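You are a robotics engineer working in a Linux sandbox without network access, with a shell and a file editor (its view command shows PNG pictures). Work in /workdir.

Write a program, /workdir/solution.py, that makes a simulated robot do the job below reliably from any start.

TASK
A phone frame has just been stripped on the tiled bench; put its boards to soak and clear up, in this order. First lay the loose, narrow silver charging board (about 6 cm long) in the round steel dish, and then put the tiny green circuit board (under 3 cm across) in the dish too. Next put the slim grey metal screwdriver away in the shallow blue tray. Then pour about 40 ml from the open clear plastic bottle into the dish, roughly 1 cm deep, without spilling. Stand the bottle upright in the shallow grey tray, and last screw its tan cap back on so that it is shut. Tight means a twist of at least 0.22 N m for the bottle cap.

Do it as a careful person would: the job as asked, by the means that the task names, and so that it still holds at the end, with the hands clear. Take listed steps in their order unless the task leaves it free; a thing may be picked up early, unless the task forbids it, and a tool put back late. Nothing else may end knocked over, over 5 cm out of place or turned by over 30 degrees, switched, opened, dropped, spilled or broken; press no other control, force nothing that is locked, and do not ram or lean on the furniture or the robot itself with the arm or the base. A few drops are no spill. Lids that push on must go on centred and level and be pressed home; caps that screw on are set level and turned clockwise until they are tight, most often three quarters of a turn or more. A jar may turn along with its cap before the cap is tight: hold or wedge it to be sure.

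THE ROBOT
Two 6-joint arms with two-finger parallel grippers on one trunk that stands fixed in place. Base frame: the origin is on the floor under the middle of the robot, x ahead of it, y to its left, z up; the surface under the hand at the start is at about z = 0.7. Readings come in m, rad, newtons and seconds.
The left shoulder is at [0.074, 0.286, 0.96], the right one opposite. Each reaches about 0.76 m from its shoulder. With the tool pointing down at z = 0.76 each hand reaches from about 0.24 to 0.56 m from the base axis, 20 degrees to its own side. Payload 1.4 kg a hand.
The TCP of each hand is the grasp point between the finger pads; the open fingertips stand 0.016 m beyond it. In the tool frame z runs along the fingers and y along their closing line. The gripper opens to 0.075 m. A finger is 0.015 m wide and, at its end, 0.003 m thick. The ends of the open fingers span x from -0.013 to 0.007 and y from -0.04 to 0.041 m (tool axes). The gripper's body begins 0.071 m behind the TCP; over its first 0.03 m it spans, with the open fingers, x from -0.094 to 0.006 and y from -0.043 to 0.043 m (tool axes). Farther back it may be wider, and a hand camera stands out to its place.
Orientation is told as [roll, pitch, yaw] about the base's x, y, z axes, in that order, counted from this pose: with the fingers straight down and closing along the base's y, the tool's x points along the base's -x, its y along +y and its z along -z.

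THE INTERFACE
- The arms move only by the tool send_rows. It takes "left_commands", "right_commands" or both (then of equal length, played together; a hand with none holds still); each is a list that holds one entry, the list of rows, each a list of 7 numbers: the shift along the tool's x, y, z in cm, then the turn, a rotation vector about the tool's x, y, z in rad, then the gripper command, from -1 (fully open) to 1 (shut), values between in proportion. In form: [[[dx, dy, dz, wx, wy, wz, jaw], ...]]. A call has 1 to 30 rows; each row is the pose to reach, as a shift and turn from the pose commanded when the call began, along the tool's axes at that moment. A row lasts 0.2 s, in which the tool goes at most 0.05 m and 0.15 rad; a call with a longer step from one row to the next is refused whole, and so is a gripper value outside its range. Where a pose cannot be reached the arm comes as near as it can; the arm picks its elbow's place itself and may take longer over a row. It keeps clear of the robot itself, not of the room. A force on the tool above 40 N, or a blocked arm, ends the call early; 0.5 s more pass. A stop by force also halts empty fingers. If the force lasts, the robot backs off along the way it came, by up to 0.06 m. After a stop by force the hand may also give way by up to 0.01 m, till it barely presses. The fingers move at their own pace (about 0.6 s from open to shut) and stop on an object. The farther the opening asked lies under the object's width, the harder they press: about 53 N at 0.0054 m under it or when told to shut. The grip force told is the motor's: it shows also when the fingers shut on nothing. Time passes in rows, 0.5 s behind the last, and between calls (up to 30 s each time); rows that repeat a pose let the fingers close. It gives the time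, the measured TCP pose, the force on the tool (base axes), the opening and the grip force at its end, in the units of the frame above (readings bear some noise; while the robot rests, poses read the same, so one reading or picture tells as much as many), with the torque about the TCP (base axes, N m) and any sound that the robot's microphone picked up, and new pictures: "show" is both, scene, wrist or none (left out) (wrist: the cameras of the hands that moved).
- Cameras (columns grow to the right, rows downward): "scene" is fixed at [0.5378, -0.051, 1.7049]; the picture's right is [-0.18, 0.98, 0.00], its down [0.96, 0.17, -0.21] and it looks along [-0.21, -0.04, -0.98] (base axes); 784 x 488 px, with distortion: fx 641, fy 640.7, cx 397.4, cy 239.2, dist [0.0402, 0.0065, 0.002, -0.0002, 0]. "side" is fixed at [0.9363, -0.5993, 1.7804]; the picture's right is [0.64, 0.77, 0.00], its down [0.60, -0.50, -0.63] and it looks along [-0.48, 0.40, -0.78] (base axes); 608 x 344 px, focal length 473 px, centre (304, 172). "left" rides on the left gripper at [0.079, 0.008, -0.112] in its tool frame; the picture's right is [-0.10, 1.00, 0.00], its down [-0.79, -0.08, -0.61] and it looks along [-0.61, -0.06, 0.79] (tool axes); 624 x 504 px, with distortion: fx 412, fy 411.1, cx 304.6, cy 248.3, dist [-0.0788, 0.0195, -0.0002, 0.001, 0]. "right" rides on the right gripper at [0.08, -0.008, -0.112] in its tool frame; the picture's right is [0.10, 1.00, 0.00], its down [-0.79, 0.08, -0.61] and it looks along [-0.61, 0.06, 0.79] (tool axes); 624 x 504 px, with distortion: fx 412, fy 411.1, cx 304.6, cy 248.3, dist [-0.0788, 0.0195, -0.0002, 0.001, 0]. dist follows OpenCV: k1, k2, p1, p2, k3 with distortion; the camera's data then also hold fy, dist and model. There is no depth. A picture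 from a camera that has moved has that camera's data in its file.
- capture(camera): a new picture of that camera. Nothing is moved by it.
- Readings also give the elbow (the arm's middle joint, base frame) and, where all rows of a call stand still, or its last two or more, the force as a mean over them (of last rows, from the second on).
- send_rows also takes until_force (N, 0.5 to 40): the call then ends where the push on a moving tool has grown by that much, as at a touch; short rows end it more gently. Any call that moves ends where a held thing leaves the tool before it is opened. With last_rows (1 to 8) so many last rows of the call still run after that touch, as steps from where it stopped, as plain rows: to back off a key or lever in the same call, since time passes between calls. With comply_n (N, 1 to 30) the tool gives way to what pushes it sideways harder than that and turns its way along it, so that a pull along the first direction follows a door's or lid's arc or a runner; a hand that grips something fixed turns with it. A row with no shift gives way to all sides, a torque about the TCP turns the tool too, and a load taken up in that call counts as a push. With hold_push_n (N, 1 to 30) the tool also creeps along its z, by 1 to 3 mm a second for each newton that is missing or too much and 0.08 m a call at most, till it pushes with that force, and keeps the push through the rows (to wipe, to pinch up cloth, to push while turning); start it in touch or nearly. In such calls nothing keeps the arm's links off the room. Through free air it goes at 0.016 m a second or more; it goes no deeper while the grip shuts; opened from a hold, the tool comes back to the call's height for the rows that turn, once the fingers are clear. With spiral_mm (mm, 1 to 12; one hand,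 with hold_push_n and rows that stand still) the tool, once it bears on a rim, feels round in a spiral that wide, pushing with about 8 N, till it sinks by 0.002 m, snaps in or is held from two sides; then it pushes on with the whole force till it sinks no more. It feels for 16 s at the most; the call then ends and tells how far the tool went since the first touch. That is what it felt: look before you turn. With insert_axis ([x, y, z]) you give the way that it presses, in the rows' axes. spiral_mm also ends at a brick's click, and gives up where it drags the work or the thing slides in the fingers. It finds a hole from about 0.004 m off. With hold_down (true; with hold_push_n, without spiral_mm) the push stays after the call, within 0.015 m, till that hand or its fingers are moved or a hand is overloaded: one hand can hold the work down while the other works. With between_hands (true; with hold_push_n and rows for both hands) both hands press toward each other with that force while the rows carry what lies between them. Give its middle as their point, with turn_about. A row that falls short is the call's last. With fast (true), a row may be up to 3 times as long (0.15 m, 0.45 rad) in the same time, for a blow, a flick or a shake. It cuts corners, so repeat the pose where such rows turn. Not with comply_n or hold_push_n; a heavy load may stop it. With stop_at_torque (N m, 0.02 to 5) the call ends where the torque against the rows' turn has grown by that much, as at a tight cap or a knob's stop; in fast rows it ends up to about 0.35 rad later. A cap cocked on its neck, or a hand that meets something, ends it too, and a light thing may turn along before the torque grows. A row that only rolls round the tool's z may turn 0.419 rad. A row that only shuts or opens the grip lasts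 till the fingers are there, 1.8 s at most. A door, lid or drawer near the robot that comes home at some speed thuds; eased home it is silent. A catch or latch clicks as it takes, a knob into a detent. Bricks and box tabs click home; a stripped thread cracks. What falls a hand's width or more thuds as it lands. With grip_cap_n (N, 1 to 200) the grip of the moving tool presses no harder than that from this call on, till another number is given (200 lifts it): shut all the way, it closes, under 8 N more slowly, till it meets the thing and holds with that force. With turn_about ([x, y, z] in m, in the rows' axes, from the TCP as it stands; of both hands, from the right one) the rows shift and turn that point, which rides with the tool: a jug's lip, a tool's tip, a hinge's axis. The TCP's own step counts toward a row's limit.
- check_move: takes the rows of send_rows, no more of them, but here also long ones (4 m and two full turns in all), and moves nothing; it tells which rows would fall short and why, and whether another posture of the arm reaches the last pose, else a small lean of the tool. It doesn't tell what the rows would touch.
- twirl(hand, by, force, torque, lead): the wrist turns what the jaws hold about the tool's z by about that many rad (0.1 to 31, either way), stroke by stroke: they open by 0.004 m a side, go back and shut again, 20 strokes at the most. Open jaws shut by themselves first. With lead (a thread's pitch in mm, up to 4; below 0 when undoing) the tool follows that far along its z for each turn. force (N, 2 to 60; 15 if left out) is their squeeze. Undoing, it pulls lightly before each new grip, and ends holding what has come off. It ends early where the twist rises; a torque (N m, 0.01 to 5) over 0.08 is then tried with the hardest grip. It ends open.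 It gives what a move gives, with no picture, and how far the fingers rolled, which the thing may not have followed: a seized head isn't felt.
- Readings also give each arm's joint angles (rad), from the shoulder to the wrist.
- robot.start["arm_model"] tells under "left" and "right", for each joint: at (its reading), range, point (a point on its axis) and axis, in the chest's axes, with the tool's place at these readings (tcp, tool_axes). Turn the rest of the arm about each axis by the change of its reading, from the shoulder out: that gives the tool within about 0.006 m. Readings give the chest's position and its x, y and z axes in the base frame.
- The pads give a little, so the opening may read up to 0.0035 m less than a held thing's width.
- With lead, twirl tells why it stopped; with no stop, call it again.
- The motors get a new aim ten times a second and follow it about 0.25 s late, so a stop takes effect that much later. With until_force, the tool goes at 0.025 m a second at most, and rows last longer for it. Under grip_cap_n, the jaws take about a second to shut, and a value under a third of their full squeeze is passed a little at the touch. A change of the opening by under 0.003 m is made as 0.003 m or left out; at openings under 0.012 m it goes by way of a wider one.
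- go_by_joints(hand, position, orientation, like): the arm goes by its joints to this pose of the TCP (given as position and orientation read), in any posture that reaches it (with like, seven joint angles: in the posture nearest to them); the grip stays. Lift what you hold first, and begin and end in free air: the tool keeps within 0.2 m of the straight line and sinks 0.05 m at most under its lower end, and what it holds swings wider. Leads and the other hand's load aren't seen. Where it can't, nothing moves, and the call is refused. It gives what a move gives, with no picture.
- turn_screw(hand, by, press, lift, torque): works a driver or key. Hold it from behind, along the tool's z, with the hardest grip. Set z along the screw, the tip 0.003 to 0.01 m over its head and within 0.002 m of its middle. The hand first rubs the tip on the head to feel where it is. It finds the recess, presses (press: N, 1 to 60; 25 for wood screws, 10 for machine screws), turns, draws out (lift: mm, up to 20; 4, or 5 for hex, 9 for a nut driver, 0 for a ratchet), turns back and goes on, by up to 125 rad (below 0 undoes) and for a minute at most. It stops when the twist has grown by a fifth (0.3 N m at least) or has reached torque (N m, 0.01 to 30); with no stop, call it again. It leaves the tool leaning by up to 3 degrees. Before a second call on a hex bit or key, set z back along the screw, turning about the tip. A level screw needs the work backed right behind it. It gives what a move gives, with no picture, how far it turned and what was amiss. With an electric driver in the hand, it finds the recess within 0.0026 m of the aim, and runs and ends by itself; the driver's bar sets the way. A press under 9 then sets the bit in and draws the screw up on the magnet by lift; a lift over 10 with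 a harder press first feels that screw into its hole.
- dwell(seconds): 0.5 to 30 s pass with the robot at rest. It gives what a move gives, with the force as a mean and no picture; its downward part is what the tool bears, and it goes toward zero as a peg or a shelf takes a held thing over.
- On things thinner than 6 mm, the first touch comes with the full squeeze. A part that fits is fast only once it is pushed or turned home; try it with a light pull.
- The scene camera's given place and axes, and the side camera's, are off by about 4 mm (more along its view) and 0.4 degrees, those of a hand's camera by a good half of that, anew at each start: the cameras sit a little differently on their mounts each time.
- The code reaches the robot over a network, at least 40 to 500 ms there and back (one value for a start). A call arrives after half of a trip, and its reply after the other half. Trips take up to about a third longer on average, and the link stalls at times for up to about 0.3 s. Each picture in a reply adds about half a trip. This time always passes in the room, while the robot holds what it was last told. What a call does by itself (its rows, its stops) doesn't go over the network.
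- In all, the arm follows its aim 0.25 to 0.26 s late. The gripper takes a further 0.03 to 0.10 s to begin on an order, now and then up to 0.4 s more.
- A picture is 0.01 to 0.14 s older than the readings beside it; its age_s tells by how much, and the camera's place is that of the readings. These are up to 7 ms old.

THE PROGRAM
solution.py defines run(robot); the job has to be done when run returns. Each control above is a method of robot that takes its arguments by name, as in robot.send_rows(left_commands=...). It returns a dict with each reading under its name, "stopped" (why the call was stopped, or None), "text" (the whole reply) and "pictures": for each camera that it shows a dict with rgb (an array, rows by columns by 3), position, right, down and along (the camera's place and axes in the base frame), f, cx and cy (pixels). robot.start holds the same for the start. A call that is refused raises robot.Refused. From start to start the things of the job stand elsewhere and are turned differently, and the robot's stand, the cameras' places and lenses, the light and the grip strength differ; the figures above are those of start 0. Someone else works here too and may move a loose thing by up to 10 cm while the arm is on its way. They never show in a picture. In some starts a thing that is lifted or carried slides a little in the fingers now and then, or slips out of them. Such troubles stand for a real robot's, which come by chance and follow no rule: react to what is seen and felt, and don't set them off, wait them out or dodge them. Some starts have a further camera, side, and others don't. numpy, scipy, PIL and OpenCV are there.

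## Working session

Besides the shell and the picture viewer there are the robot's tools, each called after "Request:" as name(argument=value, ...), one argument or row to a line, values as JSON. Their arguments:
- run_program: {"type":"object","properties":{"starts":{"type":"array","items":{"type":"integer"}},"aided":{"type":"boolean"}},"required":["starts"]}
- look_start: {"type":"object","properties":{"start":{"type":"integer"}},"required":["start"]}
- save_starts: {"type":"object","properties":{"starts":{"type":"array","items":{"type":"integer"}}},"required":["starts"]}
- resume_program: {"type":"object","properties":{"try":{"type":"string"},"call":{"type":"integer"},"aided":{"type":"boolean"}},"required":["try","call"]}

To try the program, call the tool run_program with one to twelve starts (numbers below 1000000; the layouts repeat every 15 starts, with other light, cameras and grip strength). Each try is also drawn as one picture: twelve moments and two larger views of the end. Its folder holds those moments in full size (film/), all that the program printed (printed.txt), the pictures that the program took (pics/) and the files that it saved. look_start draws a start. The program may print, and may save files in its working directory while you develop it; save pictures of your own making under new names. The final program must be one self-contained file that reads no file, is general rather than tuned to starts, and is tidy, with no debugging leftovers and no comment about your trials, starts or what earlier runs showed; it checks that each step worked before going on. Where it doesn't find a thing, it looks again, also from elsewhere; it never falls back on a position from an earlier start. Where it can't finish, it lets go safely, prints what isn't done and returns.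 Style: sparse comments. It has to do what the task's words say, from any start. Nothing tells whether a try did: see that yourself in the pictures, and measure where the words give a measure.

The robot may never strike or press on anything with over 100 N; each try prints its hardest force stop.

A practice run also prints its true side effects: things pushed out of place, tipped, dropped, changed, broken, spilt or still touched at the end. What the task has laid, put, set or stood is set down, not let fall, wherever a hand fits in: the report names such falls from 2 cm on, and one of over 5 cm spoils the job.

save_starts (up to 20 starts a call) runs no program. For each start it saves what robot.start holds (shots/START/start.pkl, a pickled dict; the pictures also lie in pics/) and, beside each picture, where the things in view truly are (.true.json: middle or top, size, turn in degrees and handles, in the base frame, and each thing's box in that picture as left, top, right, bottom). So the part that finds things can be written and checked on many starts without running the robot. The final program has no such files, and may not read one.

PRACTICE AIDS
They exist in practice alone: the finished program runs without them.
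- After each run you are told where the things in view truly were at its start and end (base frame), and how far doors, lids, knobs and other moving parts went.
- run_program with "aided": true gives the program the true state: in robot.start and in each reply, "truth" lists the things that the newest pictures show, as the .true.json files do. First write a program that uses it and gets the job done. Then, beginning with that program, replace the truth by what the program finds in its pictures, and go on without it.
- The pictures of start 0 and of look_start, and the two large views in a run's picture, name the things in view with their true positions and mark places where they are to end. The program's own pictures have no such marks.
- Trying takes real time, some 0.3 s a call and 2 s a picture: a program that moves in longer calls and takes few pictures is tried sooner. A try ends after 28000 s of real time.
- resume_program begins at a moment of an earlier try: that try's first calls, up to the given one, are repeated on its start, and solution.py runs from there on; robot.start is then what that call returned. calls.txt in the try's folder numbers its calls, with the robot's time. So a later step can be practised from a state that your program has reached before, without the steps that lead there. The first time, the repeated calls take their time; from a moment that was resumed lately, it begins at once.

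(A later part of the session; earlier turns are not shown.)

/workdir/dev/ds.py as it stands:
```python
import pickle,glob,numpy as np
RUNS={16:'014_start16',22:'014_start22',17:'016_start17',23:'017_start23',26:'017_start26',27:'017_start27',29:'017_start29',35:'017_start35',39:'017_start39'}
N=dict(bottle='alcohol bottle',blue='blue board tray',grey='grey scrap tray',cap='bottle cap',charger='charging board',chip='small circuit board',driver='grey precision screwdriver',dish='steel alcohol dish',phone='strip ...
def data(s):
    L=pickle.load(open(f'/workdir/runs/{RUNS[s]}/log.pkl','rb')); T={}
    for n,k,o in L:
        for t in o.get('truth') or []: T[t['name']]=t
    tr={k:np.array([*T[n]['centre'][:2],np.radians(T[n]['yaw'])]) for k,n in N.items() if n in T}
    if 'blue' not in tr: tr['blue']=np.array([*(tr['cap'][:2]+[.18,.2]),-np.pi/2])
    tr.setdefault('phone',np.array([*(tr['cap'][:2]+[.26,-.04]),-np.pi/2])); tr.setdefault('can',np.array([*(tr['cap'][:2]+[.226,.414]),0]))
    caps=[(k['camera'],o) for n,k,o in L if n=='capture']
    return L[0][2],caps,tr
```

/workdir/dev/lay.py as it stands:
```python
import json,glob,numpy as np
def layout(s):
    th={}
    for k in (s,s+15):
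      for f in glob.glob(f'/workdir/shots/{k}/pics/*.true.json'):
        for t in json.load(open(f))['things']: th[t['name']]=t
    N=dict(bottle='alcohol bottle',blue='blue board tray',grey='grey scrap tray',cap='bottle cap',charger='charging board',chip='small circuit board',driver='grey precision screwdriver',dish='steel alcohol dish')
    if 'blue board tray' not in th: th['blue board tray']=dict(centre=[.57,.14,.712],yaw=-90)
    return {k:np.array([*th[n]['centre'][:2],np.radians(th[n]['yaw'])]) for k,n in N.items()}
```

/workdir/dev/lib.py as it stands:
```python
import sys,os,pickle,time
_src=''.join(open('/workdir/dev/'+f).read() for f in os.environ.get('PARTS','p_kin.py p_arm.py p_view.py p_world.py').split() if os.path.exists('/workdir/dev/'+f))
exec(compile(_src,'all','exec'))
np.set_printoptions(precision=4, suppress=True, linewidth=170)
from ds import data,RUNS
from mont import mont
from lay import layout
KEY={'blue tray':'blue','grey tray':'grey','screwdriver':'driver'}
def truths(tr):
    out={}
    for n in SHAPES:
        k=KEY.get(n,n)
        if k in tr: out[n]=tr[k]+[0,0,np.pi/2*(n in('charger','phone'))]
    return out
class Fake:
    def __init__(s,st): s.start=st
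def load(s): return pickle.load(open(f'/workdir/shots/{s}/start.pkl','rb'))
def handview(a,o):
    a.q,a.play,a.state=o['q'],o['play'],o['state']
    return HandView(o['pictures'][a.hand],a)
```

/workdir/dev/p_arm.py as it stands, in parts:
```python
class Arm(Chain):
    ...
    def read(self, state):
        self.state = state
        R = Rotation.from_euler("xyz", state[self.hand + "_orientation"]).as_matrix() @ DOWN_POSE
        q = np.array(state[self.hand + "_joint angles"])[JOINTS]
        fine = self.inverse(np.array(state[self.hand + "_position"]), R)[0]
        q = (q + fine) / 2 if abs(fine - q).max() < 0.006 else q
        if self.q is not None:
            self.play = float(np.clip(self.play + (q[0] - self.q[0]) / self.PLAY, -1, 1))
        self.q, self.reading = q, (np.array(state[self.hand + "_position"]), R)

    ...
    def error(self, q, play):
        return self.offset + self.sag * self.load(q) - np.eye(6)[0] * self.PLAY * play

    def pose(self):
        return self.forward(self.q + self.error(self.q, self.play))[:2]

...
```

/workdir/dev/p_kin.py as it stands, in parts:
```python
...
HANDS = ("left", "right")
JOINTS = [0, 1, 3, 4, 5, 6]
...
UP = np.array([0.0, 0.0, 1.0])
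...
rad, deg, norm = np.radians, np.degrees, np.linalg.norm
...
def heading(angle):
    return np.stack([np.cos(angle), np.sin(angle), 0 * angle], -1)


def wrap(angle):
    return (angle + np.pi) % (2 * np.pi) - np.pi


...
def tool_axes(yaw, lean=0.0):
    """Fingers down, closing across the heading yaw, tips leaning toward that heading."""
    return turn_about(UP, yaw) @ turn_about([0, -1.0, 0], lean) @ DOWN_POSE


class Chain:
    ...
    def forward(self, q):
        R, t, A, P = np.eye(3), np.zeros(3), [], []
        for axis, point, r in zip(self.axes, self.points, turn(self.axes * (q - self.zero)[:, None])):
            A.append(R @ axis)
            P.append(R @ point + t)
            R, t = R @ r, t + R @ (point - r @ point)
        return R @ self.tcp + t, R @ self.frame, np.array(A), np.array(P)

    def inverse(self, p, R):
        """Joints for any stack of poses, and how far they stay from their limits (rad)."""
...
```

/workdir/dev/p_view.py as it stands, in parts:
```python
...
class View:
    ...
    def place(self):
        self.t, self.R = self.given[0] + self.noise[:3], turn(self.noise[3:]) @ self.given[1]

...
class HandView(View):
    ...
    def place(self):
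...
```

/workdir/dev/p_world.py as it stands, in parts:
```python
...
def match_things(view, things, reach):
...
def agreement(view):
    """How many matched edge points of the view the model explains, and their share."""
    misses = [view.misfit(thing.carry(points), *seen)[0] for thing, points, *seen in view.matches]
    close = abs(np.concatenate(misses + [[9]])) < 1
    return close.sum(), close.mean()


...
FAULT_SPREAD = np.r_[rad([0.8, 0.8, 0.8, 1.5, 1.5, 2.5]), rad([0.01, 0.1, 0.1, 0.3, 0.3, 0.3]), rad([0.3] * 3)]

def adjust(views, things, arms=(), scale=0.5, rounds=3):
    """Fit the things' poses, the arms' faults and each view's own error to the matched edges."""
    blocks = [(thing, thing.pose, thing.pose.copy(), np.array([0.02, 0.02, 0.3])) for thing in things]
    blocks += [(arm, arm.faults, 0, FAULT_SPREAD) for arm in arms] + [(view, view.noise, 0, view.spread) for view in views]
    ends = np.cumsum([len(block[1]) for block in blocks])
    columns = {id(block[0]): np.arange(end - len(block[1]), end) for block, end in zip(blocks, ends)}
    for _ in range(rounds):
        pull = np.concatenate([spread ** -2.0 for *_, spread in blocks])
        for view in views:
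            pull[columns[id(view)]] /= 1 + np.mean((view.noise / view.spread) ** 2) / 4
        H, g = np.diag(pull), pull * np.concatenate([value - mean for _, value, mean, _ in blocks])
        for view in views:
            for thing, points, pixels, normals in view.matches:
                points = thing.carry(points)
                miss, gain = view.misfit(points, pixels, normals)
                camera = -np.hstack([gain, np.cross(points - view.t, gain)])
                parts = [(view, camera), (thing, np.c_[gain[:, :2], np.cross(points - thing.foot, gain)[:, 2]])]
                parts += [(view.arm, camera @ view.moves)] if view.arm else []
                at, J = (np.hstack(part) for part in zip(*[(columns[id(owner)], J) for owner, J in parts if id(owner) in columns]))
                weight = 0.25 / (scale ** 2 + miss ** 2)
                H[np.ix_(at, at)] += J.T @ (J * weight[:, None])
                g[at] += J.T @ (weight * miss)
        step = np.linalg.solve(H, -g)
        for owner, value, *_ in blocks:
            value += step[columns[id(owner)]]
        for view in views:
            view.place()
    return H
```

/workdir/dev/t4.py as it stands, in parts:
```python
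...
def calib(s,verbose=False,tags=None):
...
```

```bash
cd /workdir/dev; cat > t5.py <<'E'
from t4 import *
out={}
for s in RUNS:
    st,T,arms,things,views,allv,H=calib(s)
    for t in things:
        t.pose[:2]=T[t.name][:2]
        if t.name!='dish': t.pose[2]+=wrap(2*(T[t.name][2]-t.pose[2]))/2
    for a in arms.values(): a.faults[:]=0
    for v in views: v.spread=np.repeat([.03,.1],3); v.place(); adjust([v],[],scale=20,rounds=4); adjust([v],[],scale=2)
    # refine things relative to each other with free cameras
    for it in range(1): adjust(views,things,rounds=2)
    # rigid re-anchor check
    d=np.array([t.pose[:2]-T[t.name][:2] for t in things]); print(s,(d*1e3).round(1).tolist(),'scene',(views[0].noise[:3]*1e3).round(1),deg(views[0].noise[3:]).round(2))
    rec=[]
    for v in views[1:]:
        Hv=adjust([v],[],rounds=1); p,R,A,P=v.arm.forward(v.q)
        rec.append(dict(h=v.arm.hand,e=v.noise.copy(),H=Hv,moves=v.moves,R=R,q=v.q,play=v.play,A=A,P=P,t=v.t,load=v.arm.load(v.q)))
    out[s]=rec
pickle.dump(out,open('cal.pkl','wb'))
E
python3 t5.py
cat > t6.py <<'E'
from lib import *
out=pickle.load(open('cal.pkl','rb'))
SP=FAULT_SPREAD*2
def shared(r):
    f={}
    I=np.vstack([np.eye(3),np.zeros((3,3))]); sg=1 if r['h']=='left' else -1; Mi=np.diag([1,sg,1.])
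    f['base']=I@Mi; f['eye']=np.vstack([r['R']@Mi,np.zeros((3,3))])
    f['sag']=r['moves'][:,7:12]; f['twist']=r['moves'][:,12:]@np.diag([sg,1,sg])
    f['links']=np.column_stack([np.r_[(r['P'][i+1]-r['P'][i])/norm(r['P'][i+1]-r['P'][i]),0,0,0] for i in (1,2)])
    f['off']=r['moves'][:,:6]; f['play']=r['moves'][:,:1]*r['play']
    return f
for use in (['sag'],['sag','off'],['sag','eye'],['sag','base'],['sag','eye','base','links','twist','off','play']):
    keys=[(s,h) for s in out for h in HANDS]; ns=sum(shared(out[16][0])[k].shape[1] for k in use); n=len(keys)*15+ns
    A=[];b=[]
    for s in out:
        for r in out[s]:
            L=np.linalg.cholesky(np.linalg.inv(np.linalg.inv(r['H'])+np.diag(np.repeat([.0004,rad(.06)],3)**2))).T; row=np.zeros((6,n)); i=keys.index((s,r['h']))*15
            row[:,i:i+15]=r['moves']; f=shared(r); row[:,-ns:]=np.hstack([f[k] for k in use]); A.append(L@row); b.append(L@r['e'])
    pr=np.diag(1/np.r_[np.tile(SP,len(keys)),np.full(ns,.03)]); A=np.array(A); b=np.array(b); w=np.ones(len(A))
    for it in range(8):
        AA=np.vstack([(A*w[:,None,None]).reshape(-1,n),pr]); x=np.linalg.lstsq(AA,np.r_[(b*w[:,None]).ravel(),np.zeros(n)],rcond=None)[0]; ch=np.sqrt(((A@x-b)**2).mean(1)); w=1/np.sqrt(1+(ch/2)**2)
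    print(use,'chi',np.median(ch).round(2),np.mean(ch).round(2)); i=n-ns; sd=np.sqrt(np.diag(np.linalg.inv(AA.T@AA)))
    for k in use:
        m=shared(out[16][0])[k].shape[1]; sc=1e3 if k in('base','eye','links') else 57.3; print('   ',k,(x[i:i+m]*sc).round(2),(sd[i:i+m]*sc).round(2)); i+=m
    X=deg(x[:-ns].reshape(-1,15)); print('    sd',X.std(0).round(2))
print(X[:,:6].round(1).tolist())
E
python3 t6.py
```

```text
16 [[-3.8, 1.0], [-1.0, -2.4], [-2.3, 2.9], [-2.2, -0.8]] scene [ 1.  -3.5 13.1] [0.02 0.07 0.6 ]
22 [[0.0, -0.1], [-1.7, -3.1], [0.5, 18.0], [0.1, -2.3]] scene [ 1.4 -2.   3.1] [ 0.09  0.16 -0.36]
17 [[-4.9, 0.6], [3.6, -3.3], [-0.9, 12.4], [-0.7, -2.0]] scene [-7.9 -6.9 -2.9] [-0.12 -0.48  1.34]
23 [[-3.2, 2.0], [0.2, -2.4], [0.7, 16.4], [-0.8, -0.1]] scene [-6.2  1.4  6.3] [-0.2   0.17  1.25]
26 [[2.2, -3.7], [-5.9, -3.4], [-1.9, 26.0], [-1.1, -3.4]] scene [ 8.9 -6.   1.5] [ 0.09  0.31 -1.13]
27 [[0.1, -3.2], [-0.3, -5.3], [0.4, 29.2], [0.4, -5.0]] scene [ -2.6 -14.9   0.8] [0.59 0.21 0.67]
29 [[0.7, 1.9], [-7.8, 1.0], [-2.3, 8.4], [-2.2, 1.2]] scene [ 7.3 -2.7 14.8] [-0.24  0.73 -0.55]
35 [[-4.3, -1.3], [1.1, -5.9], [-1.4, 3.9], [-1.6, -4.1]] scene [8.3 7.6 2.1] [0.25 0.33 1.09]
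39 [[-0.4, 3.3], [4.0, -1.2], [2.0, -4.2], [2.2, 0.6]] scene [15.3  6.6 -3.8] [0.45 1.02 0.7 ]
['sag'] chi 1.95 2.53
    sag [ 0.02  0.22  0.69  1.05 -3.56] [0.05 0.07 0.15 0.27 0.97]
    sd [0.56 2.71 1.92 2.41 1.22 1.31 0.   0.11 0.18 0.72 0.3  0.06 0.28 0.19 0.6 ]
['sag', 'off'] chi 1.94 2.52
    sag [ 0.01  0.44  0.49  1.04 -3.49] [0.05 0.08 0.16 0.27 0.97]
    off [-0.02 -0.08 -2.46  0.6   0.3  -0.42] [0.37 0.38 0.49 0.66 0.65 0.97]
    sd [0.56 2.71 2.12 2.46 1.23 1.3  0.   0.11 0.16 0.71 0.31 0.06 0.28 0.19 0.6 ]
['sag', 'eye'] chi 2.04 2.48
    sag [ 0.01  0.13  0.68  0.1  -2.27] [0.05 0.07 0.17 0.3  0.99]
    eye [ 1.05 -0.03 -0.8 ] [0.17 0.18 0.55]
    sd [0.54 2.71 1.91 2.39 1.22 1.3  0.   0.11 0.17 0.69 0.3  0.06 0.27 0.17 0.59]
['sag', 'base'] chi 1.91 2.5
    sag [-0.01  0.26  0.43  1.43 -3.28] [0.05 0.07 0.16 0.28 0.97]
    base [0.66 2.25 3.73] [0.32 0.26 0.94]
    sd [0.56 2.7  1.85 2.44 1.23 1.29 0.   0.11 0.17 0.67 0.3  0.07 0.31 0.19 0.69]
['sag', 'eye', 'base', 'links', 'twist', 'off', 'play'] chi 1.99 2.41
    sag [-0.04  0.37  0.37  0.8  -1.46] [0.05 0.09 0.17 0.36 1.02]
    eye [ 1.55 -0.5   1.92] [0.24 1.04 0.77]
    base [ 3.15  2.68 -1.16] [0.44 0.32 1.97]
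    links [ 1.34 -2.88] [0.48 0.57]
    twist [-0.23  0.1   0.12] [0.15 0.15 1.33]
    off [ 0.33  0.79 -3.09  1.23  0.24 -0.14] [0.37 0.45 0.56 0.7  0.65 1.33]
    play [0.05] [0.01]
    sd [0.53 2.79 2.07 2.51 1.23 1.3  0.   0.11 0.15 0.63 0.29 0.07 0.25 0.17 0.59]
[[-0.2, -1.1, 1.8, -1.2, -1.7, -1.5], [0.4, 0.9, -2.3, 1.5, 1.9, -1.7], [1.0, -1.3, 0.6, -1.0, 1.4, 0.1], [0.1, -1.7, 1.9, -1.8, 0.4, 0.5], [-0.6, 5.2, -2.9, 5.2, 0.8, 1.5], [-0.4, -2.5, 0.2, -1.5, -0.4, 1.6], [0.8, 2.3, -1.8, 2.5, 2.4, 0.1], [-0.1, -2.6, 1.9, -2.6, -1.2, 0.9], [-0.4, 4.9, -4.4, 4.3, -0.3, -0.5], [-0.9, -1.2, 0.0, -0.2, -1.5, -0.2], [0.1, 4.3, -2.1, 2.9, 0.3, 0.3], [0.2, -3.1, 3.3, -2.7, -0.3, 0.3], [0.6, 0.5, -1.1, 0.3, 1.4, -1.4], [-0.5, -0.5, 0.0, 0.6, -1.3, -2.5], [-0.8, 3.0, -2.2, 3.2, -1.7, -1.6], [0.4, -3.6, 2.2, -2.6, 0.3, -0.9], [0.2, 0.5, 0.2, 0.2, 1.1, 2.3], [0.4, -3.4, 2.0, -3.5, -0.8, 1.5]]
```

```bash
cd /workdir/dev; sed -i "s/(n in('charger','phone'))/(n=='charger')/" lib.py; python3 t5.py; python3 t6.py
```

```text
16 [[-3.8, 1.3], [-0.9, -2.1], [-0.9, -0.4], [-2.2, -0.6]] scene [ 8.  -2.7 12.8] [0.01 0.47 0.68]
22 [[-2.6, 2.9], [-1.8, -1.8], [-0.4, 1.1], [-0.8, 0.6]] scene [ 28.4 -11.6   6.3] [0.6  1.45 0.03]
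17 [[-6.6, 1.6], [2.6, -2.7], [0.1, 2.5], [-1.9, -1.2]] scene [-1.7 -7.2  1. ] [-0.07 -0.01  1.44]
23 [[-5.6, 4.1], [-0.4, -1.2], [-0.3, 3.8], [-2.2, 1.9]] scene [31.5 -4.8  3.4] [0.16 1.84 1.61]
26 [[-0.5, 0.2], [-5.0, -0.5], [-1.3, -1.4], [-2.1, 0.1]] scene [14.  -1.4  1.5] [ 0.03  0.56 -0.68]
27 [[-0.5, 0.3], [1.3, -3.7], [2.5, -0.8], [1.0, -2.1]] scene [-27.8  11.5  11.3] [-0.39 -0.96  1.16]
29 [[0.6, 2.5], [-6.6, 2.0], [-1.4, -0.2], [-2.1, 1.8]] scene [ 4.6 -0.5 14. ] [-0.3   0.52 -0.42]
35 [[-4.0, -1.2], [1.7, -6.1], [-0.0, -1.5], [-1.1, -4.0]] scene [-12.7  24.2  11.6] [-0.42 -0.63  1.24]
39 [[0.3, 2.3], [3.6, -2.1], [3.9, 1.3], [2.4, -0.4]] scene [ 6.2  9.2 -1.5] [0.22 0.44 0.59]
['sag'] chi 2.06 2.61
    sag [ 0.01  0.14  0.74  1.22 -2.15] [0.05 0.07 0.15 0.26 0.86]
    sd [0.55 2.53 1.93 2.45 1.21 1.27 0.   0.1  0.16 0.65 0.3  0.05 0.28 0.16 0.73]
['sag', 'off'] chi 2.09 2.6
    sag [ 0.01  0.34  0.56  1.23 -2.06] [0.05 0.08 0.16 0.26 0.85]
    off [-0.05  0.13 -2.19  0.81  0.29 -0.46] [0.37 0.38 0.49 0.66 0.65 0.97]
    sd [0.55 2.53 2.06 2.49 1.21 1.27 0.   0.09 0.14 0.64 0.31 0.06 0.28 0.16 0.73]
['sag', 'eye'] chi 2.01 2.55
    sag [-0.    0.07  0.71  0.25 -0.88] [0.05 0.07 0.16 0.27 0.86]
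    eye [ 1.1   0.07 -0.77] [0.15 0.17 0.46]
    sd [0.51 2.54 1.92 2.44 1.21 1.26 0.   0.1  0.15 0.62 0.34 0.06 0.27 0.16 0.76]
['sag', 'base'] chi 2.11 2.56
    sag [-0.02  0.22  0.45  1.57 -1.34] [0.05 0.07 0.16 0.26 0.85]
    base [0.17 1.99 5.3 ] [0.29 0.25 0.89]
    sd [0.53 2.52 1.89 2.47 1.21 1.26 0.   0.1  0.15 0.62 0.31 0.06 0.3  0.16 0.83]
['sag', 'eye', 'base', 'links', 'twist', 'off', 'play'] chi 2.08 2.45
    sag [-0.05  0.32  0.47  1.01  0.78] [0.05 0.09 0.17 0.32 0.88]
    eye [ 1.53 -0.11  2.9 ] [0.22 1.03 0.68]
    base [2.86 2.12 2.24] [0.43 0.3  1.8 ]
    links [ 1.39 -3.59] [0.46 0.5 ]
    twist [-0.14  0.05  0.12] [0.14 0.14 1.33]
    off [ 0.28  1.18 -2.7   0.94  0.28 -0.17] [0.37 0.42 0.54 0.69 0.65 1.33]
    play [0.08] [0.01]
    sd [0.49 2.62 2.08 2.54 1.22 1.26 0.   0.1  0.14 0.59 0.31 0.06 0.25 0.16 0.77]
[[-0.2, -1.5, 2.2, -1.5, -1.7, -1.2], [0.5, 1.3, -2.6, 1.5, 1.9, -1.6], [0.5, -1.9, 1.5, -1.4, 1.2, 0.2], [0.6, -1.7, 2.0, -1.9, 0.5, 0.9], [-0.7, 5.0, -2.8, 5.3, 0.7, 1.3], [-0.4, -1.8, 0.0, -1.2, -0.5, 1.5], [0.6, 1.5, -1.1, 2.2, 2.5, 0.2], [0.3, -2.6, 2.2, -2.7, -1.1, 0.9], [-0.6, 4.5, -4.1, 4.4, -0.2, -0.5], [-0.5, -0.8, -0.4, -0.2, -1.5, 0.0], [-0.3, 4.4, -2.6, 3.3, 0.3, -0.1], [0.3, -2.6, 2.6, -2.6, -0.4, -0.1], [0.6, 0.3, -1.0, 0.0, 1.5, -1.5], [-0.3, -0.5, -0.3, 0.5, -1.2, -2.0], [-0.8, 3.2, -2.4, 3.2, -1.6, -1.9], [0.3, -2.8, 1.8, -2.3, 0.2, -1.2], [0.3, 0.2, 0.2, -0.4, 1.1, 2.3], [0.3, -3.2, 2.4, -3.4, -0.8, 1.4]]
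```

```bash
cd /workdir/dev; cat > t5.py <<'E'
from t4 import *
import lib
src=lib._src[lib._src.index('def adjust('):].split('\n\n\n')[0].replace("thing.pose.copy(), np.array([0.02, 0.02, 0.3])","thing.mean, np.array([0.0002, 0.0002, 0.005])").replace('def adjust','def pinned'); exec(src)
out={}
for s in RUNS:
    st,T,arms,things,views,allv,H=calib(s)
    for t in things:
        t.pose[:2]=T[t.name][:2]
        if t.name!='dish': t.pose[2]+=wrap(2*(T[t.name][2]-t.pose[2]))/2
        t.mean=t.pose.copy()
    for a in arms.values(): a.faults[:]=0
    for v in views: v.spread=np.repeat([.03,.1],3); v.place(); adjust([v],[],scale=20,rounds=4); adjust([v],[],scale=2)
    pinned(views,things,rounds=3)
    for v in views: match_things(v,things,3)
    pinned(views,things,rounds=3)
    d=np.array([t.pose-t.mean for t in things]); print(s,(d*[1e3,1e3,57]).round(1).tolist(),'scene',(views[0].noise[:3]*1e3).round(1),deg(views[0].noise[3:]).round(2),np.mean([agreement(v)[1] for v in views]).round(2))
    rec=[]
    for v in views[1:]:
        Hv=adjust([v],[],rounds=1); p,R,A,P=v.arm.forward(v.q)
        rec.append(dict(h=v.arm.hand,e=v.noise.copy(),H=Hv,moves=v.moves,R=R,q=v.q,play=v.play,A=A,P=P,t=v.t,load=v.arm.load(v.q)))
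    out[s]=rec
pickle.dump(out,open('cal.pkl','wb'))
E
python3 t5.py; python3 t6.py
```

```text
16 [[-0.2, 0.7, -0.1], [-0.3, -0.2, 0.3], [0.4, -0.3, 0.0], [0.0, -0.1, -0.0]] scene [18.2 -3.2 10.2] [0.1  0.97 0.2 ] 0.85
22 [[-0.2, 0.5, -0.1], [-0.4, -0.1, 0.5], [0.4, -0.3, -0.1], [0.2, -0.1, 0.0]] scene [ 28.4 -19.9   2. ] [ 0.9   1.33 -0.27] 0.83
17 [[-0.1, 0.3, -0.2], [-0.4, -0.4, 0.2], [0.6, 0.1, -0.1], [-0.0, -0.1, -0.0]] scene [2.7 5.1 0.8] [-0.21  0.15  0.06] 0.9
23 [[-0.1, 0.7, -0.2], [-0.5, -0.3, 0.1], [0.4, -0.1, -0.1], [0.2, -0.2, -0.0]] scene [ 44.3 -19.1   1.2] [0.63 2.14 0.56] 0.82
26 [[-0.1, 0.3, -0.2], [-0.2, -0.1, 0.5], [0.4, -0.1, -0.3], [-0.1, -0.0, -0.0]] scene [28.3 -3.2 -2. ] [ 0.18  1.14 -0.22] 0.89
27 [[-0.0, 0.6, -0.1], [-0.5, -0.3, 0.1], [0.6, -0.2, -0.1], [0.0, -0.2, -0.0]] scene [-20.6  15.2   6.3] [-0.48 -0.55  0.71] 0.84
29 [[-0.1, 0.4, -0.2], [-0.1, -0.1, 0.2], [0.4, -0.2, -0.1], [-0.2, -0.1, -0.0]] scene [17.3 -7.3  8. ] [0.03 0.98 0.33] 0.87
35 [[-0.1, 0.5, -0.2], [-0.3, -0.3, 0.1], [0.3, -0.1, -0.1], [0.1, -0.2, 0.0]] scene [-5.7 26.8  5.9] [-0.48 -0.24  0.49] 0.89
39 [[-0.1, 0.8, -0.1], [-0.5, -0.4, 0.4], [0.6, -0.1, -0.1], [-0.0, -0.3, -0.0]] scene [ 5.2  2.6 -3.1] [ 0.45  0.47 -0.01] 0.86
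['sag'] chi 2.05 2.53
    sag [-0.02  0.2   0.76  1.37 -1.75] [0.05 0.07 0.15 0.25 0.84]
    sd [0.59 2.63 2.05 2.4  1.21 1.92 0.   0.1  0.16 0.66 0.34 0.07 0.25 0.19 0.56]
['sag', 'off'] chi 2.01 2.51
    sag [-0.02  0.49  0.51  1.42 -1.67] [0.05 0.08 0.16 0.25 0.84]
    off [-0.02  0.76 -3.39  0.9   0.33 -0.41] [0.37 0.38 0.48 0.66 0.65 0.97]
    sd [0.59 2.63 2.29 2.47 1.21 1.92 0.   0.1  0.13 0.65 0.33 0.07 0.26 0.18 0.58]
['sag', 'eye'] chi 1.95 2.48
    sag [-0.03  0.2   0.48  0.39  0.03] [0.05 0.07 0.16 0.27 0.85]
    eye [ 0.26 -0.22 -2.89] [0.15 0.16 0.43]
    sd [0.59 2.61 2.04 2.39 1.22 1.89 0.   0.1  0.15 0.64 0.38 0.07 0.26 0.18 0.54]
['sag', 'base'] chi 2.07 2.47
    sag [-0.02  0.27  0.49  1.73 -1.52] [0.05 0.07 0.16 0.26 0.86]
    base [1.92 0.54 4.47] [0.29 0.24 0.86]
    sd [0.58 2.59 2.1  2.43 1.21 1.91 0.   0.1  0.14 0.6  0.33 0.07 0.27 0.19 0.65]
['sag', 'eye', 'base', 'links', 'twist', 'off', 'play'] chi 1.91 2.34
    sag [-0.07  0.54  0.22  0.65  1.25] [0.05 0.08 0.17 0.31 0.88]
    eye [ 1.18 -0.31 -0.24] [0.21 1.03 0.66]
    base [ 4.52 -0.05  3.35] [0.42 0.29 1.7 ]
    links [-0.23 -4.4 ] [0.43 0.49]
    twist [-0.14  0.04  0.17] [0.14 0.14 1.33]
    off [ 0.18  1.72 -3.5   0.46  0.35 -0.2 ] [0.37 0.42 0.53 0.69 0.65 1.33]
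    play [0.05] [0.01]
    sd [0.58 2.64 2.33 2.51 1.23 1.94 0.   0.1  0.13 0.59 0.39 0.07 0.24 0.18 0.59]
[[-0.2, -2.0, 2.2, -1.7, -1.5, -2.3], [0.4, 1.5, -2.3, 1.5, 1.8, -0.8], [0.7, -1.4, 1.2, -1.4, 1.4, 0.3], [0.4, -1.7, 2.0, -1.9, 0.4, 1.1], [-0.7, 5.3, -3.5, 5.0, 1.1, -0.8], [-0.7, -1.7, 0.4, -1.0, -0.9, 3.8], [1.0, 2.2, -2.1, 2.0, 2.7, -1.2], [-0.0, -2.8, 2.7, -2.7, -1.3, 2.1], [-0.7, 4.5, -4.0, 4.5, -0.2, -0.2], [-0.5, -0.2, -0.8, 0.0, -1.4, -1.3], [-0.3, 3.9, -2.1, 3.0, 0.5, -0.8], [0.5, -2.7, 3.1, -2.9, -0.6, 1.1], [0.4, 1.3, -1.1, 0.6, 1.3, -0.3], [-0.4, 0.1, -1.9, 0.7, -0.7, -3.7], [-1.1, 2.3, -2.7, 2.6, -1.4, -3.6], [0.3, -2.2, 1.7, -2.3, -0.2, 0.9], [0.5, -0.7, 0.8, -0.9, 1.1, 1.7], [0.4, -4.1, 3.4, -3.7, -0.9, 2.4]]
```

```bash
cd /workdir/dev; sed -i 's/^FAULT_SPREAD = .*/FAULT_SPREAD = rad([0.6, 3, 3, 3, 1.5, 2.5, 0.01, 0.1, 0.1, 0.3, 0.3, 0.3, 0.3, 0.3, 0.3])/' p_world.py
cat > t5.py <<'E'
from t4 import *
import lib
src=lib._src[lib._src.index('def adjust('):].split('\n\n\n')[0].replace("thing.pose.copy(), np.array([0.02, 0.02, 0.3])","thing.mean, np.array([0.0003, 0.0003, 0.005])").replace('def adjust','def pinned'); exec(src)
out={}
for s in RUNS:
    st,T,arms,things,views,allv,H=calib(s)
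    print(s,'free',[((t.pose[:2]-T[t.name][:2])*1e3).round(1).tolist() for t in things],'scene',(views[0].noise[:3]*1e3).round(1),deg(views[0].noise[3:]).round(2))
    for t in things:
        t.mean=t.pose.copy(); t.mean[:2]=T[t.name][:2]
        if t.name!='dish': t.mean[2]+=wrap(2*(T[t.name][2]-t.pose[2]))/2
    pinned(views,things,arms.values(),rounds=8)
    for v in views: match_things(v,things,2.5)
    pinned(views,things,arms.values(),rounds=3)
    d=np.array([t.pose-t.mean for t in things]); print('   pin',(d*[1e3,1e3,57]).round(1).tolist(),'scene',(views[0].noise[:3]*1e3).round(1),deg(views[0].noise[3:]).round(2),'noise',(np.array([v.noise for v in views[1:]]).std(0)*[1e3,1e3,1e3,57,57,57]).round(2))
    for h,a in arms.items():
        q=a.inverse(a.base+heading(a.sign*.4)*.36+UP*.75,tool_axes(0))[0]; q0=np.array(st[h+'_joint angles'])[JOINTS]
        print('  ',h[0],deg(a.offset).round(1),deg(a.sag[1:5]).round(2),deg(a.twist).round(2),*[((a.forward(x+a.error(x,0))[0]-a.forward(x)[0])*1e3).round(0) for x in (q,q0)])
    rec=[]
    for v in views[1:]:
        sp=v.spread; v.spread=np.repeat([.03,.1],3); adjust([v],[],rounds=2); Hv=adjust([v],[],rounds=1); p,R,A,P=v.arm.forward(v.q)
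        rec.append(dict(h=v.arm.hand,e=v.noise+v.moves@v.arm.faults,H=Hv,moves=v.moves,R=R,q=v.q,play=v.play,A=A,P=P,t=v.t,load=v.arm.load(v.q)))
    out[s]=rec
pickle.dump(out,open('cal.pkl','wb'))
E
python3 t5.py; python3 t6.py
```

```text
16 free [[3.0, -3.6], [-2.7, -5.2], [0.9, -8.1], [1.3, -4.5]] scene [ 0.7 -3.9 13. ] [-0.12 -0.01 -0.57]
   pin [[-0.1, 0.9, -0.2], [-0.6, -0.5, 0.2], [0.6, -0.7, -0.1], [0.1, -0.1, -0.0]] scene [ 1.3 -1.4 10. ] [-0.01 -0.    0.14] noise [0.35 0.32 0.35 0.04 0.03 0.06]
   l [-0.3 -1.3  0.8 -0.9 -1.2 -3.3] [0.06 0.   0.36 0.3 ] [-0.06  0.24  0.34] [0. 1. 2.] [-1.  1.  1.]
   r [ 0.3  2.3 -3.8  2.8  2.1 -1.1] [-0.08  0.24  0.56  0.27] [-0.1   0.15  0.14] [ 4. -4.  1.] [ 2. -5.  3.]
22 free [[0.4, 7.9], [3.4, 3.5], [4.0, 6.0], [3.5, 5.8]] scene [2.9 1.3 0.5] [0.22 0.2  0.27]
   pin [[-0.2, 1.0, -0.1], [-0.6, -0.3, 0.3], [0.6, -0.4, -0.0], [0.4, 0.1, 0.0]] scene [ 3.3 -0.9 -2.1] [ 0.1   0.23 -0.27] noise [0.34 0.51 0.22 0.06 0.03 0.06]
   l [ 0.7 -0.9  0.5 -0.7  1.7 -0.9] [0.03 0.02 0.3  0.19] [-0.33  0.15  0.23] [1. 1. 1.] [ 1.  2. -0.]
   r [ 0.3 -1.2 -0.2 -0.9  0.8 -0.4] [0.08 0.09 0.53 0.15] [ 0.03  0.24 -0.28] [4. 1. 1.] [2. 0. 1.]
17 free [[-17.0, 17.2], [-4.6, 11.8], [-8.6, 18.1], [-10.7, 13.6]] scene [-7.2  3.9  3. ] [-0.01  0.18  1.83]
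   pin [[-0.5, 0.5, -0.1], [-0.6, -0.3, 0.3], [0.9, 0.0, 0.1], [-0.4, 0.2, -0.0]] scene [-1.4  3.1 -0.6] [-0.11 -0.07  0.13] noise [2.2  3.72 0.65 0.32 0.16 0.13]
   l [-0.8  5.9 -4.6  5.6  1.3 -0.9] [-0.25  0.07  0.91 -0.06] [ 0.39  0.41 -0.2 ] [-3. 11. -4.] [ 0. 10. -2.]
   r [-0.7 -1.3 -0.7 -0.1 -0.6  3.2] [0.08 0.22 0.95 0.16] [0.1  0.22 0.03] [2. 0. 3.] [-1.  0.  2.]
23 free [[-7.7, 16.9], [0.4, 10.0], [-0.3, 16.0], [-2.8, 14.0]] scene [3.7 3.7 6.3] [0.3  0.76 2.  ]
   pin [[-0.5, 1.4, -0.0], [-0.9, -0.4, 0.2], [0.9, -0.3, 0.1], [0.1, 0.0, -0.0]] scene [ 1.9 -0.7  2.3] [-0.12  0.4   0.6 ] noise [1.06 1.02 0.41 0.07 0.13 0.11]
   l [ 0.9  2.8 -2.7  2.6  2.9 -1.4] [-0.12  0.07  0.43  0.08] [-0.23 -0.08 -0.17] [ 1.  4. -1.] [1. 5. 0.]
   r [ 0.1 -2.8  1.9 -2.3 -0.7  1.1] [0.13 0.04 0.38 0.4 ] [-0.14  0.46 -0.06] [-0.  3.  2.] [-2.  3.  1.]
26 free [[-9.5, 13.0], [-2.3, 7.3], [-4.6, 12.4], [-6.2, 9.9]] scene [5.  5.  0.6] [ 0.21 -0.08  0.64]
   pin [[-0.4, 0.6, -0.2], [-0.8, -0.4, 0.4], [0.8, 0.0, -0.1], [-0.3, 0.2, -0.0]] scene [ 5.6  1.3 -0.1] [-0.1  -0.15 -0.26] noise [1.25 1.47 0.71 0.2  0.04 0.11]
   l [-0.8  5.  -5.1  4.9 -0.  -0.6] [-0.15  0.09  1.16 -0.1 ] [-0.27  0.26 -0.05] [ 1.  5. -4.] [3. 3. 1.]
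   r [-0.4  0.3 -2.   0.9 -1.  -1.5] [0.01 0.24 0.68 0.25] [-0.04  0.24 -0.08] [ 2. -0.  2.] [-1. -1.  2.]
27 free [[-9.1, 18.0], [1.1, 10.0], [-0.2, 18.6], [-2.8, 13.6]] scene [-3.5  7.   4.8] [0.57 0.05 2.45]
   pin [[-0.3, 0.9, 0.1], [-0.9, -0.6, 0.2], [0.8, -0.0, 0.2], [0.2, -0.2, 0.0]] scene [-2.3  1.7  3.4] [0.09 0.22 0.71] noise [0.52 1.37 0.4  0.09 0.05 0.08]
   l [-0.5  4.7 -3.6  4.   0.8 -0.9] [-0.21  0.04  0.64  0.08] [-0.23  0.03  0.05] [-0.  7. -3.] [ 1.  6. -1.]
   r [ 0.6 -2.1  0.9 -1.6 -0.   0.1] [0.1  0.05 0.37 0.33] [0.5  0.79 0.33] [2. 5. 3.] [-0.  3.  2.]
29 free [[-2.9, 3.2], [-4.5, 1.7], [-2.2, 0.9], [-2.8, 1.4]] scene [ 0.5 -3.3 11.1] [-0.1   0.25  0.15]
   pin [[-0.2, 1.2, -0.2], [-1.0, -0.0, -0.0], [0.5, -0.3, -0.1], [-0.1, -0.0, -0.0]] scene [ 1.4 -3.5 10.6] [-0.18  0.12  0.24] noise [0.58 0.5  0.38 0.06 0.05 0.07]
   l [ 0.4  1.3 -1.7  1.1  1.6 -1.1] [-0.06  0.07  0.62  0.36] [0.12 0.18 0.19] [4. 2. 0.] [3. 2. 1.]
   r [-0.6  0.6 -2.7  1.8 -0.5 -4.2] [-0.    0.26  0.59  0.21] [-0.03  0.19  0.03] [ 3. -5.  3.] [-1. -5.  4.]
35 free [[-7.6, 16.0], [6.3, 8.6], [0.7, 16.8], [-0.9, 11.9]] scene [ 1.9 14.9  3.1] [ 0.77 -0.15  2.03]
   pin [[-0.4, 1.0, -0.0], [-0.5, -0.3, 0.1], [0.7, -0.1, 0.1], [-0.2, 0.2, 0.0]] scene [0.4 6.  1.8] [0.35 0.05 0.35] noise [0.55 1.57 0.62 0.11 0.05 0.1 ]
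   l [-1.2  2.9 -3.8  3.3 -1.  -3.4] [-0.06  0.21  1.77  0.12] [-0.19 -0.12 -0.14] [ 1.  7. -3.] [1. 7. 0.]
   r [ 0.2 -2.   0.5 -1.3  0.   0.2] [0.09 0.1  0.42 0.24] [0.19 0.35 0.  ] [2. 2. 3.] [1. 1. 2.]
39 free [[6.1, 12.1], [12.6, 7.3], [11.6, 11.5], [9.8, 9.0]] scene [ 6.4 13.7  1.1] [0.55 0.06 0.92]
   pin [[0.3, 0.9, -0.2], [-0.7, -0.1, 0.4], [0.8, -0.1, -0.1], [0.2, -0.1, -0.0]] scene [ 1.1  4.1 -2.3] [ 0.35  0.2  -0.09] noise [0.47 0.72 0.31 0.05 0.05 0.07]
   l [ 0.5 -0.4 -0.1 -0.3  1.4  0.5] [0.02 0.05 0.46 0.29] [-0.05  0.14  0.43] [1. 0. 0.] [ 1.  1. -0.]
   r [ 0.2 -3.6  2.  -2.8 -0.6  2. ] [0.15 0.06 0.3  0.28] [0.13 0.6  0.17] [2. 6. 5.] [-1.  5.  2.]
['sag'] chi 1.44 1.86
    sag [-0.02  0.4   0.63  1.57 -0.89] [0.05 0.07 0.15 0.23 0.75]
    sd [0.59 2.8  2.91 2.5  1.2  1.82 0.   0.11 0.17 0.56 0.23 0.09 0.23 0.24 0.5 ]
['sag', 'off'] chi 1.44 1.86
    sag [-0.02  0.41  0.62  1.58 -0.89] [0.05 0.08 0.15 0.23 0.75]
    off [-0.03  0.42 -1.86  0.61  0.33 -0.45] [0.28 1.09 1.11 1.09 0.65 0.97]
    sd [0.59 2.8  2.93 2.51 1.2  1.82 0.   0.11 0.17 0.56 0.22 0.09 0.23 0.24 0.5 ]
['sag', 'eye'] chi 1.44 1.84
    sag [-0.02  0.38  0.48  1.    0.31] [0.05 0.08 0.16 0.25 0.77]
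    eye [ 0.12 -0.1  -1.73] [0.13 0.15 0.39]
    sd [0.59 2.78 2.88 2.5  1.2  1.82 0.   0.11 0.16 0.54 0.24 0.1  0.24 0.23 0.5 ]
['sag', 'base'] chi 1.42 1.83
    sag [-0.02  0.38  0.5   1.81 -0.64] [0.05 0.08 0.16 0.24 0.76]
    base [1.06 0.55 2.67] [0.27 0.21 0.81]
    sd [0.59 2.77 2.85 2.51 1.19 1.82 0.   0.11 0.16 0.52 0.23 0.09 0.25 0.24 0.55]
['sag', 'eye', 'base', 'links', 'twist', 'off', 'play'] chi 1.38 1.78
    sag [-0.04  0.43  0.45  1.13  1.17] [0.05 0.08 0.16 0.29 0.8 ]
    eye [ 0.76 -0.12  0.3 ] [0.19 0.95 0.59]
    base [3.08 0.08 2.05] [0.38 0.26 1.55]
    links [ 0.01 -2.68] [0.4  0.46]
    twist [-0.13  0.09  0.12] [0.14 0.14 1.22]
    off [ 0.11  0.71 -1.83  0.44  0.33 -0.28] [0.28 1.1  1.12 1.1  0.65 1.28]
    play [0.04] [0.01]
    sd [0.58 2.79 2.97 2.54 1.2  1.85 0.   0.11 0.18 0.51 0.28 0.09 0.21 0.23 0.52]
[[-0.2, -1.4, 1.4, -1.5, -1.6, -2.5], [0.4, 2.1, -3.8, 2.0, 1.7, -0.7], [0.7, -1.2, 0.6, -1.3, 1.4, -0.0], [0.4, -1.3, 1.4, -1.6, 0.4, 1.0], [-0.7, 5.9, -5.5, 5.1, 1.0, -0.9], [-0.7, -1.6, -0.2, -0.9, -0.9, 3.8], [0.9, 2.7, -3.9, 2.3, 2.7, -1.1], [0.1, -2.7, 3.0, -2.9, -1.2, 2.0], [-0.7, 5.2, -6.4, 4.6, -0.3, -0.3], [-0.4, 0.1, -2.1, 0.2, -1.4, -1.1], [-0.4, 4.5, -4.1, 3.5, 0.4, -0.4], [0.7, -2.2, 2.5, -2.4, -0.4, 0.4], [0.4, 1.6, -2.5, 0.8, 1.3, -0.4], [-0.5, 0.4, -2.3, 0.9, -0.8, -3.7], [-1.1, 3.0, -4.7, 3.0, -1.3, -3.1], [0.3, -2.1, 1.2, -2.0, -0.2, 0.8], [0.5, -0.4, 0.1, -0.8, 1.1, 1.6], [0.3, -3.8, 3.1, -3.6, -0.9, 2.4]]
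```

```bash
cd /workdir/dev; cat > t7.py <<'E'
from lib import *
out=pickle.load(open('cal.pkl','rb'))
def extra(r):
    I=np.vstack([np.eye(3),np.zeros((3,3))]); J=r['moves'][:,:6]
    return dict(base=(I,.01),tilt=(np.vstack([np.cross(np.eye(3)[:2],r['t']-r['P'][0]).T,np.eye(3)[:,:2]]),.02),eye=(np.vstack([r['R'],np.zeros((3,3))]),.003),
      play=(J[:,:1]*r['play'],.01),gain=(J*(r['q']-[.4,.7,1.2,1,1.57,0]),.03),g1=(J[:,:1]*(r['q'][0]-.4),.03),
      links=(np.column_stack([np.r_[(r['P'][i+1]-r['P'][i])/norm(r['P'][i+1]-r['P'][i]),0,0,0] for i in (1,2)]),.005))
for use in ([],['base'],['tilt'],['eye'],['play'],['gain'],['g1'],['links'],['base','tilt','play']):
  chis=[];X=[]
  for s in out:
    for h in HANDS:
        A=[];b=[]
        for r in out[s]:
            if r['h']!=h: continue
            L=np.linalg.cholesky(np.linalg.inv(np.linalg.inv(r['H'])+np.diag(np.repeat([.0004,rad(.06)],3)**2))).T; f=extra(r)
            A.append(L@np.hstack([r['moves']]+[f[k][0] for k in use])); b.append(L@r['e'])
        pr=np.diag(1/np.concatenate([FAULT_SPREAD*np.r_[[1]*6,[2]*6,[1]*3]]+[np.full(f[k][0].shape[1],f[k][1]) for k in use]))
        AA=np.vstack(A+[pr]); bb=np.r_[np.concatenate(b),np.zeros(len(pr))]; x=np.linalg.lstsq(AA,bb,rcond=None)[0]
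        chis.append(((AA@x-bb)**2).sum()+np.linalg.slogdet(AA.T@AA)[1]-np.linalg.slogdet(pr@pr)[1]); X.append(x)
  print(use,np.round(chis).astype(int).tolist(),round(sum(chis)))
  if use==['base']:
    for k,x in zip([(s,h[0]) for s in out for h in HANDS],X): print('   ',k,deg(x[:6]).round(1),deg(x[7:11]).round(2),(x[15:]*1e3).round(1))
E
python3 t7.py
```

```text
[] [128, 159, 113, 187, 1209, 195, 427, 242, 449, 164, 279, 163, 214, 138, 418, 261, 115, 287] 5148
['base'] [127, 150, 113, 147, 207, 197, 138, 164, 162, 169, 124, 150, 162, 143, 198, 187, 123, 180] 2841
    (16, 'l') [-0.3 -0.5  0.2 -1.  -1.2 -3.5] [0.03 0.03 0.46 0.9 ] [-2.4  0.3  1.8]
    (16, 'r') [ 0.5  2.2 -3.4  1.1  2.  -0.8] [-0.08  0.54  0.08  0.84] [ 2.8 -0.5  7.4]
    (22, 'l') [ 0.2 -1.8 -0.1 -0.1  1.7 -1.3] [0.09 0.09 0.84 0.69] [ 0.3 -4.3 -2.9]
    (22, 'r') [ 0.2  1.  -2.1 -1.3  1.  -1. ] [ 0.    0.24  0.52 -0.14] [-6.6 -1.6  4.9]
    (17, 'l') [-0.5 -0.9 -2.6  6.5  0.9 -0.4] [0.01 0.45 1.04 1.48] [ 19.5  -4.3 -12.7]
    (17, 'r') [-0.5 -1.1 -1.8  0.1 -0.6  3.7] [0.06 0.39 0.71 1.01] [ 0.7 -2.  -0.9]
    (23, 'l') [ 0.3  0.3  0.6  0.9  2.9 -1.6] [-0.01  0.09  0.22  0.88] [ 7.  -6.3  5.5]
    (23, 'r') [-0.2  0.3 -0.6 -2.5 -0.7  0.5] [0.01 0.19 0.4  0.39] [-7.7 -3.   5.7]
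    (26, 'l') [-0.8 -0.  -2.2  3.9 -0.1 -0.5] [0.05 0.29 1.52 0.92] [10.3 -4.1 -3.5]
    (26, 'r') [-0.3  0.4 -2.8  0.4 -1.1 -1.1] [-0.    0.51  0.24  1.01] [ 0.9 -1.9  2.7]
    (27, 'l') [-0.5  0.1  0.7  2.9  0.4 -0.6] [-0.03  0.02  0.54  1.05] [13.4 -4.   0.1]
    (27, 'r') [ 0.4 -0.3  0.1 -2.6 -0.  -0.3] [0.03 0.16 0.35 0.67] [-4.4 -1.2  6.5]
    (29, 'l') [ 0.1 -0.  -1.9  1.1  1.6 -1.4] [0.01 0.21 0.93 1.  ] [ 1.4 -3.7 -1.7]
    (29, 'r') [-0.4  1.  -3.   0.8 -0.5 -4. ] [-0.01  0.47  0.37  0.75] [ 0.4 -1.1  5.2]
    (35, 'l') [-0.7  0.5 -3.1  4.  -1.2 -2.6] [0.   0.35 1.19 1.1 ] [ 9.3 -0.4 -5.4]
    (35, 'r') [-0.1 -0.1 -2.5 -1.   0.1 -0.1] [0.02 0.37 0.37 0.98] [-6.9 -0.5  1.3]
    (39, 'l') [ 0.4  0.1 -0.3 -0.8  1.4  0.4] [0.01 0.14 0.48 0.74] [-1.6 -1.1  3.5]
    (39, 'r') [ 0.1 -1.4 -1.1 -2.  -0.6  1.8] [0.06 0.24 0.31 1.17] [-6.8 -2.3 -1.3]
['tilt'] [135, 158, 113, 192, 1163, 185, 371, 246, 383, 162, 270, 168, 197, 146, 406, 263, 116, 292] 4966
['eye'] [128, 143, 114, 147, 728, 204, 354, 171, 347, 162, 234, 146, 219, 142, 301, 192, 114, 219] 4065
['play'] [108, 165, 108, 172, 1008, 183, 430, 233, 430, 159, 284, 167, 214, 143, 401, 225, 109, 272] 4810
['gain'] [125, 173, 120, 182, 420, 201, 234, 174, 266, 177, 182, 165, 167, 160, 304, 209, 123, 209] 3591
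['g1'] [116, 165, 117, 174, 558, 182, 320, 230, 276, 170, 237, 166, 167, 145, 338, 220, 114, 244] 3938
['links'] [131, 151, 117, 175, 1014, 202, 376, 204, 394, 167, 254, 158, 218, 142, 375, 260, 121, 247] 4705
['base', 'tilt', 'play'] [127, 153, 111, 150, 213, 167, 143, 168, 154, 164, 122, 159, 174, 154, 171, 195, 121, 186] 2833
```

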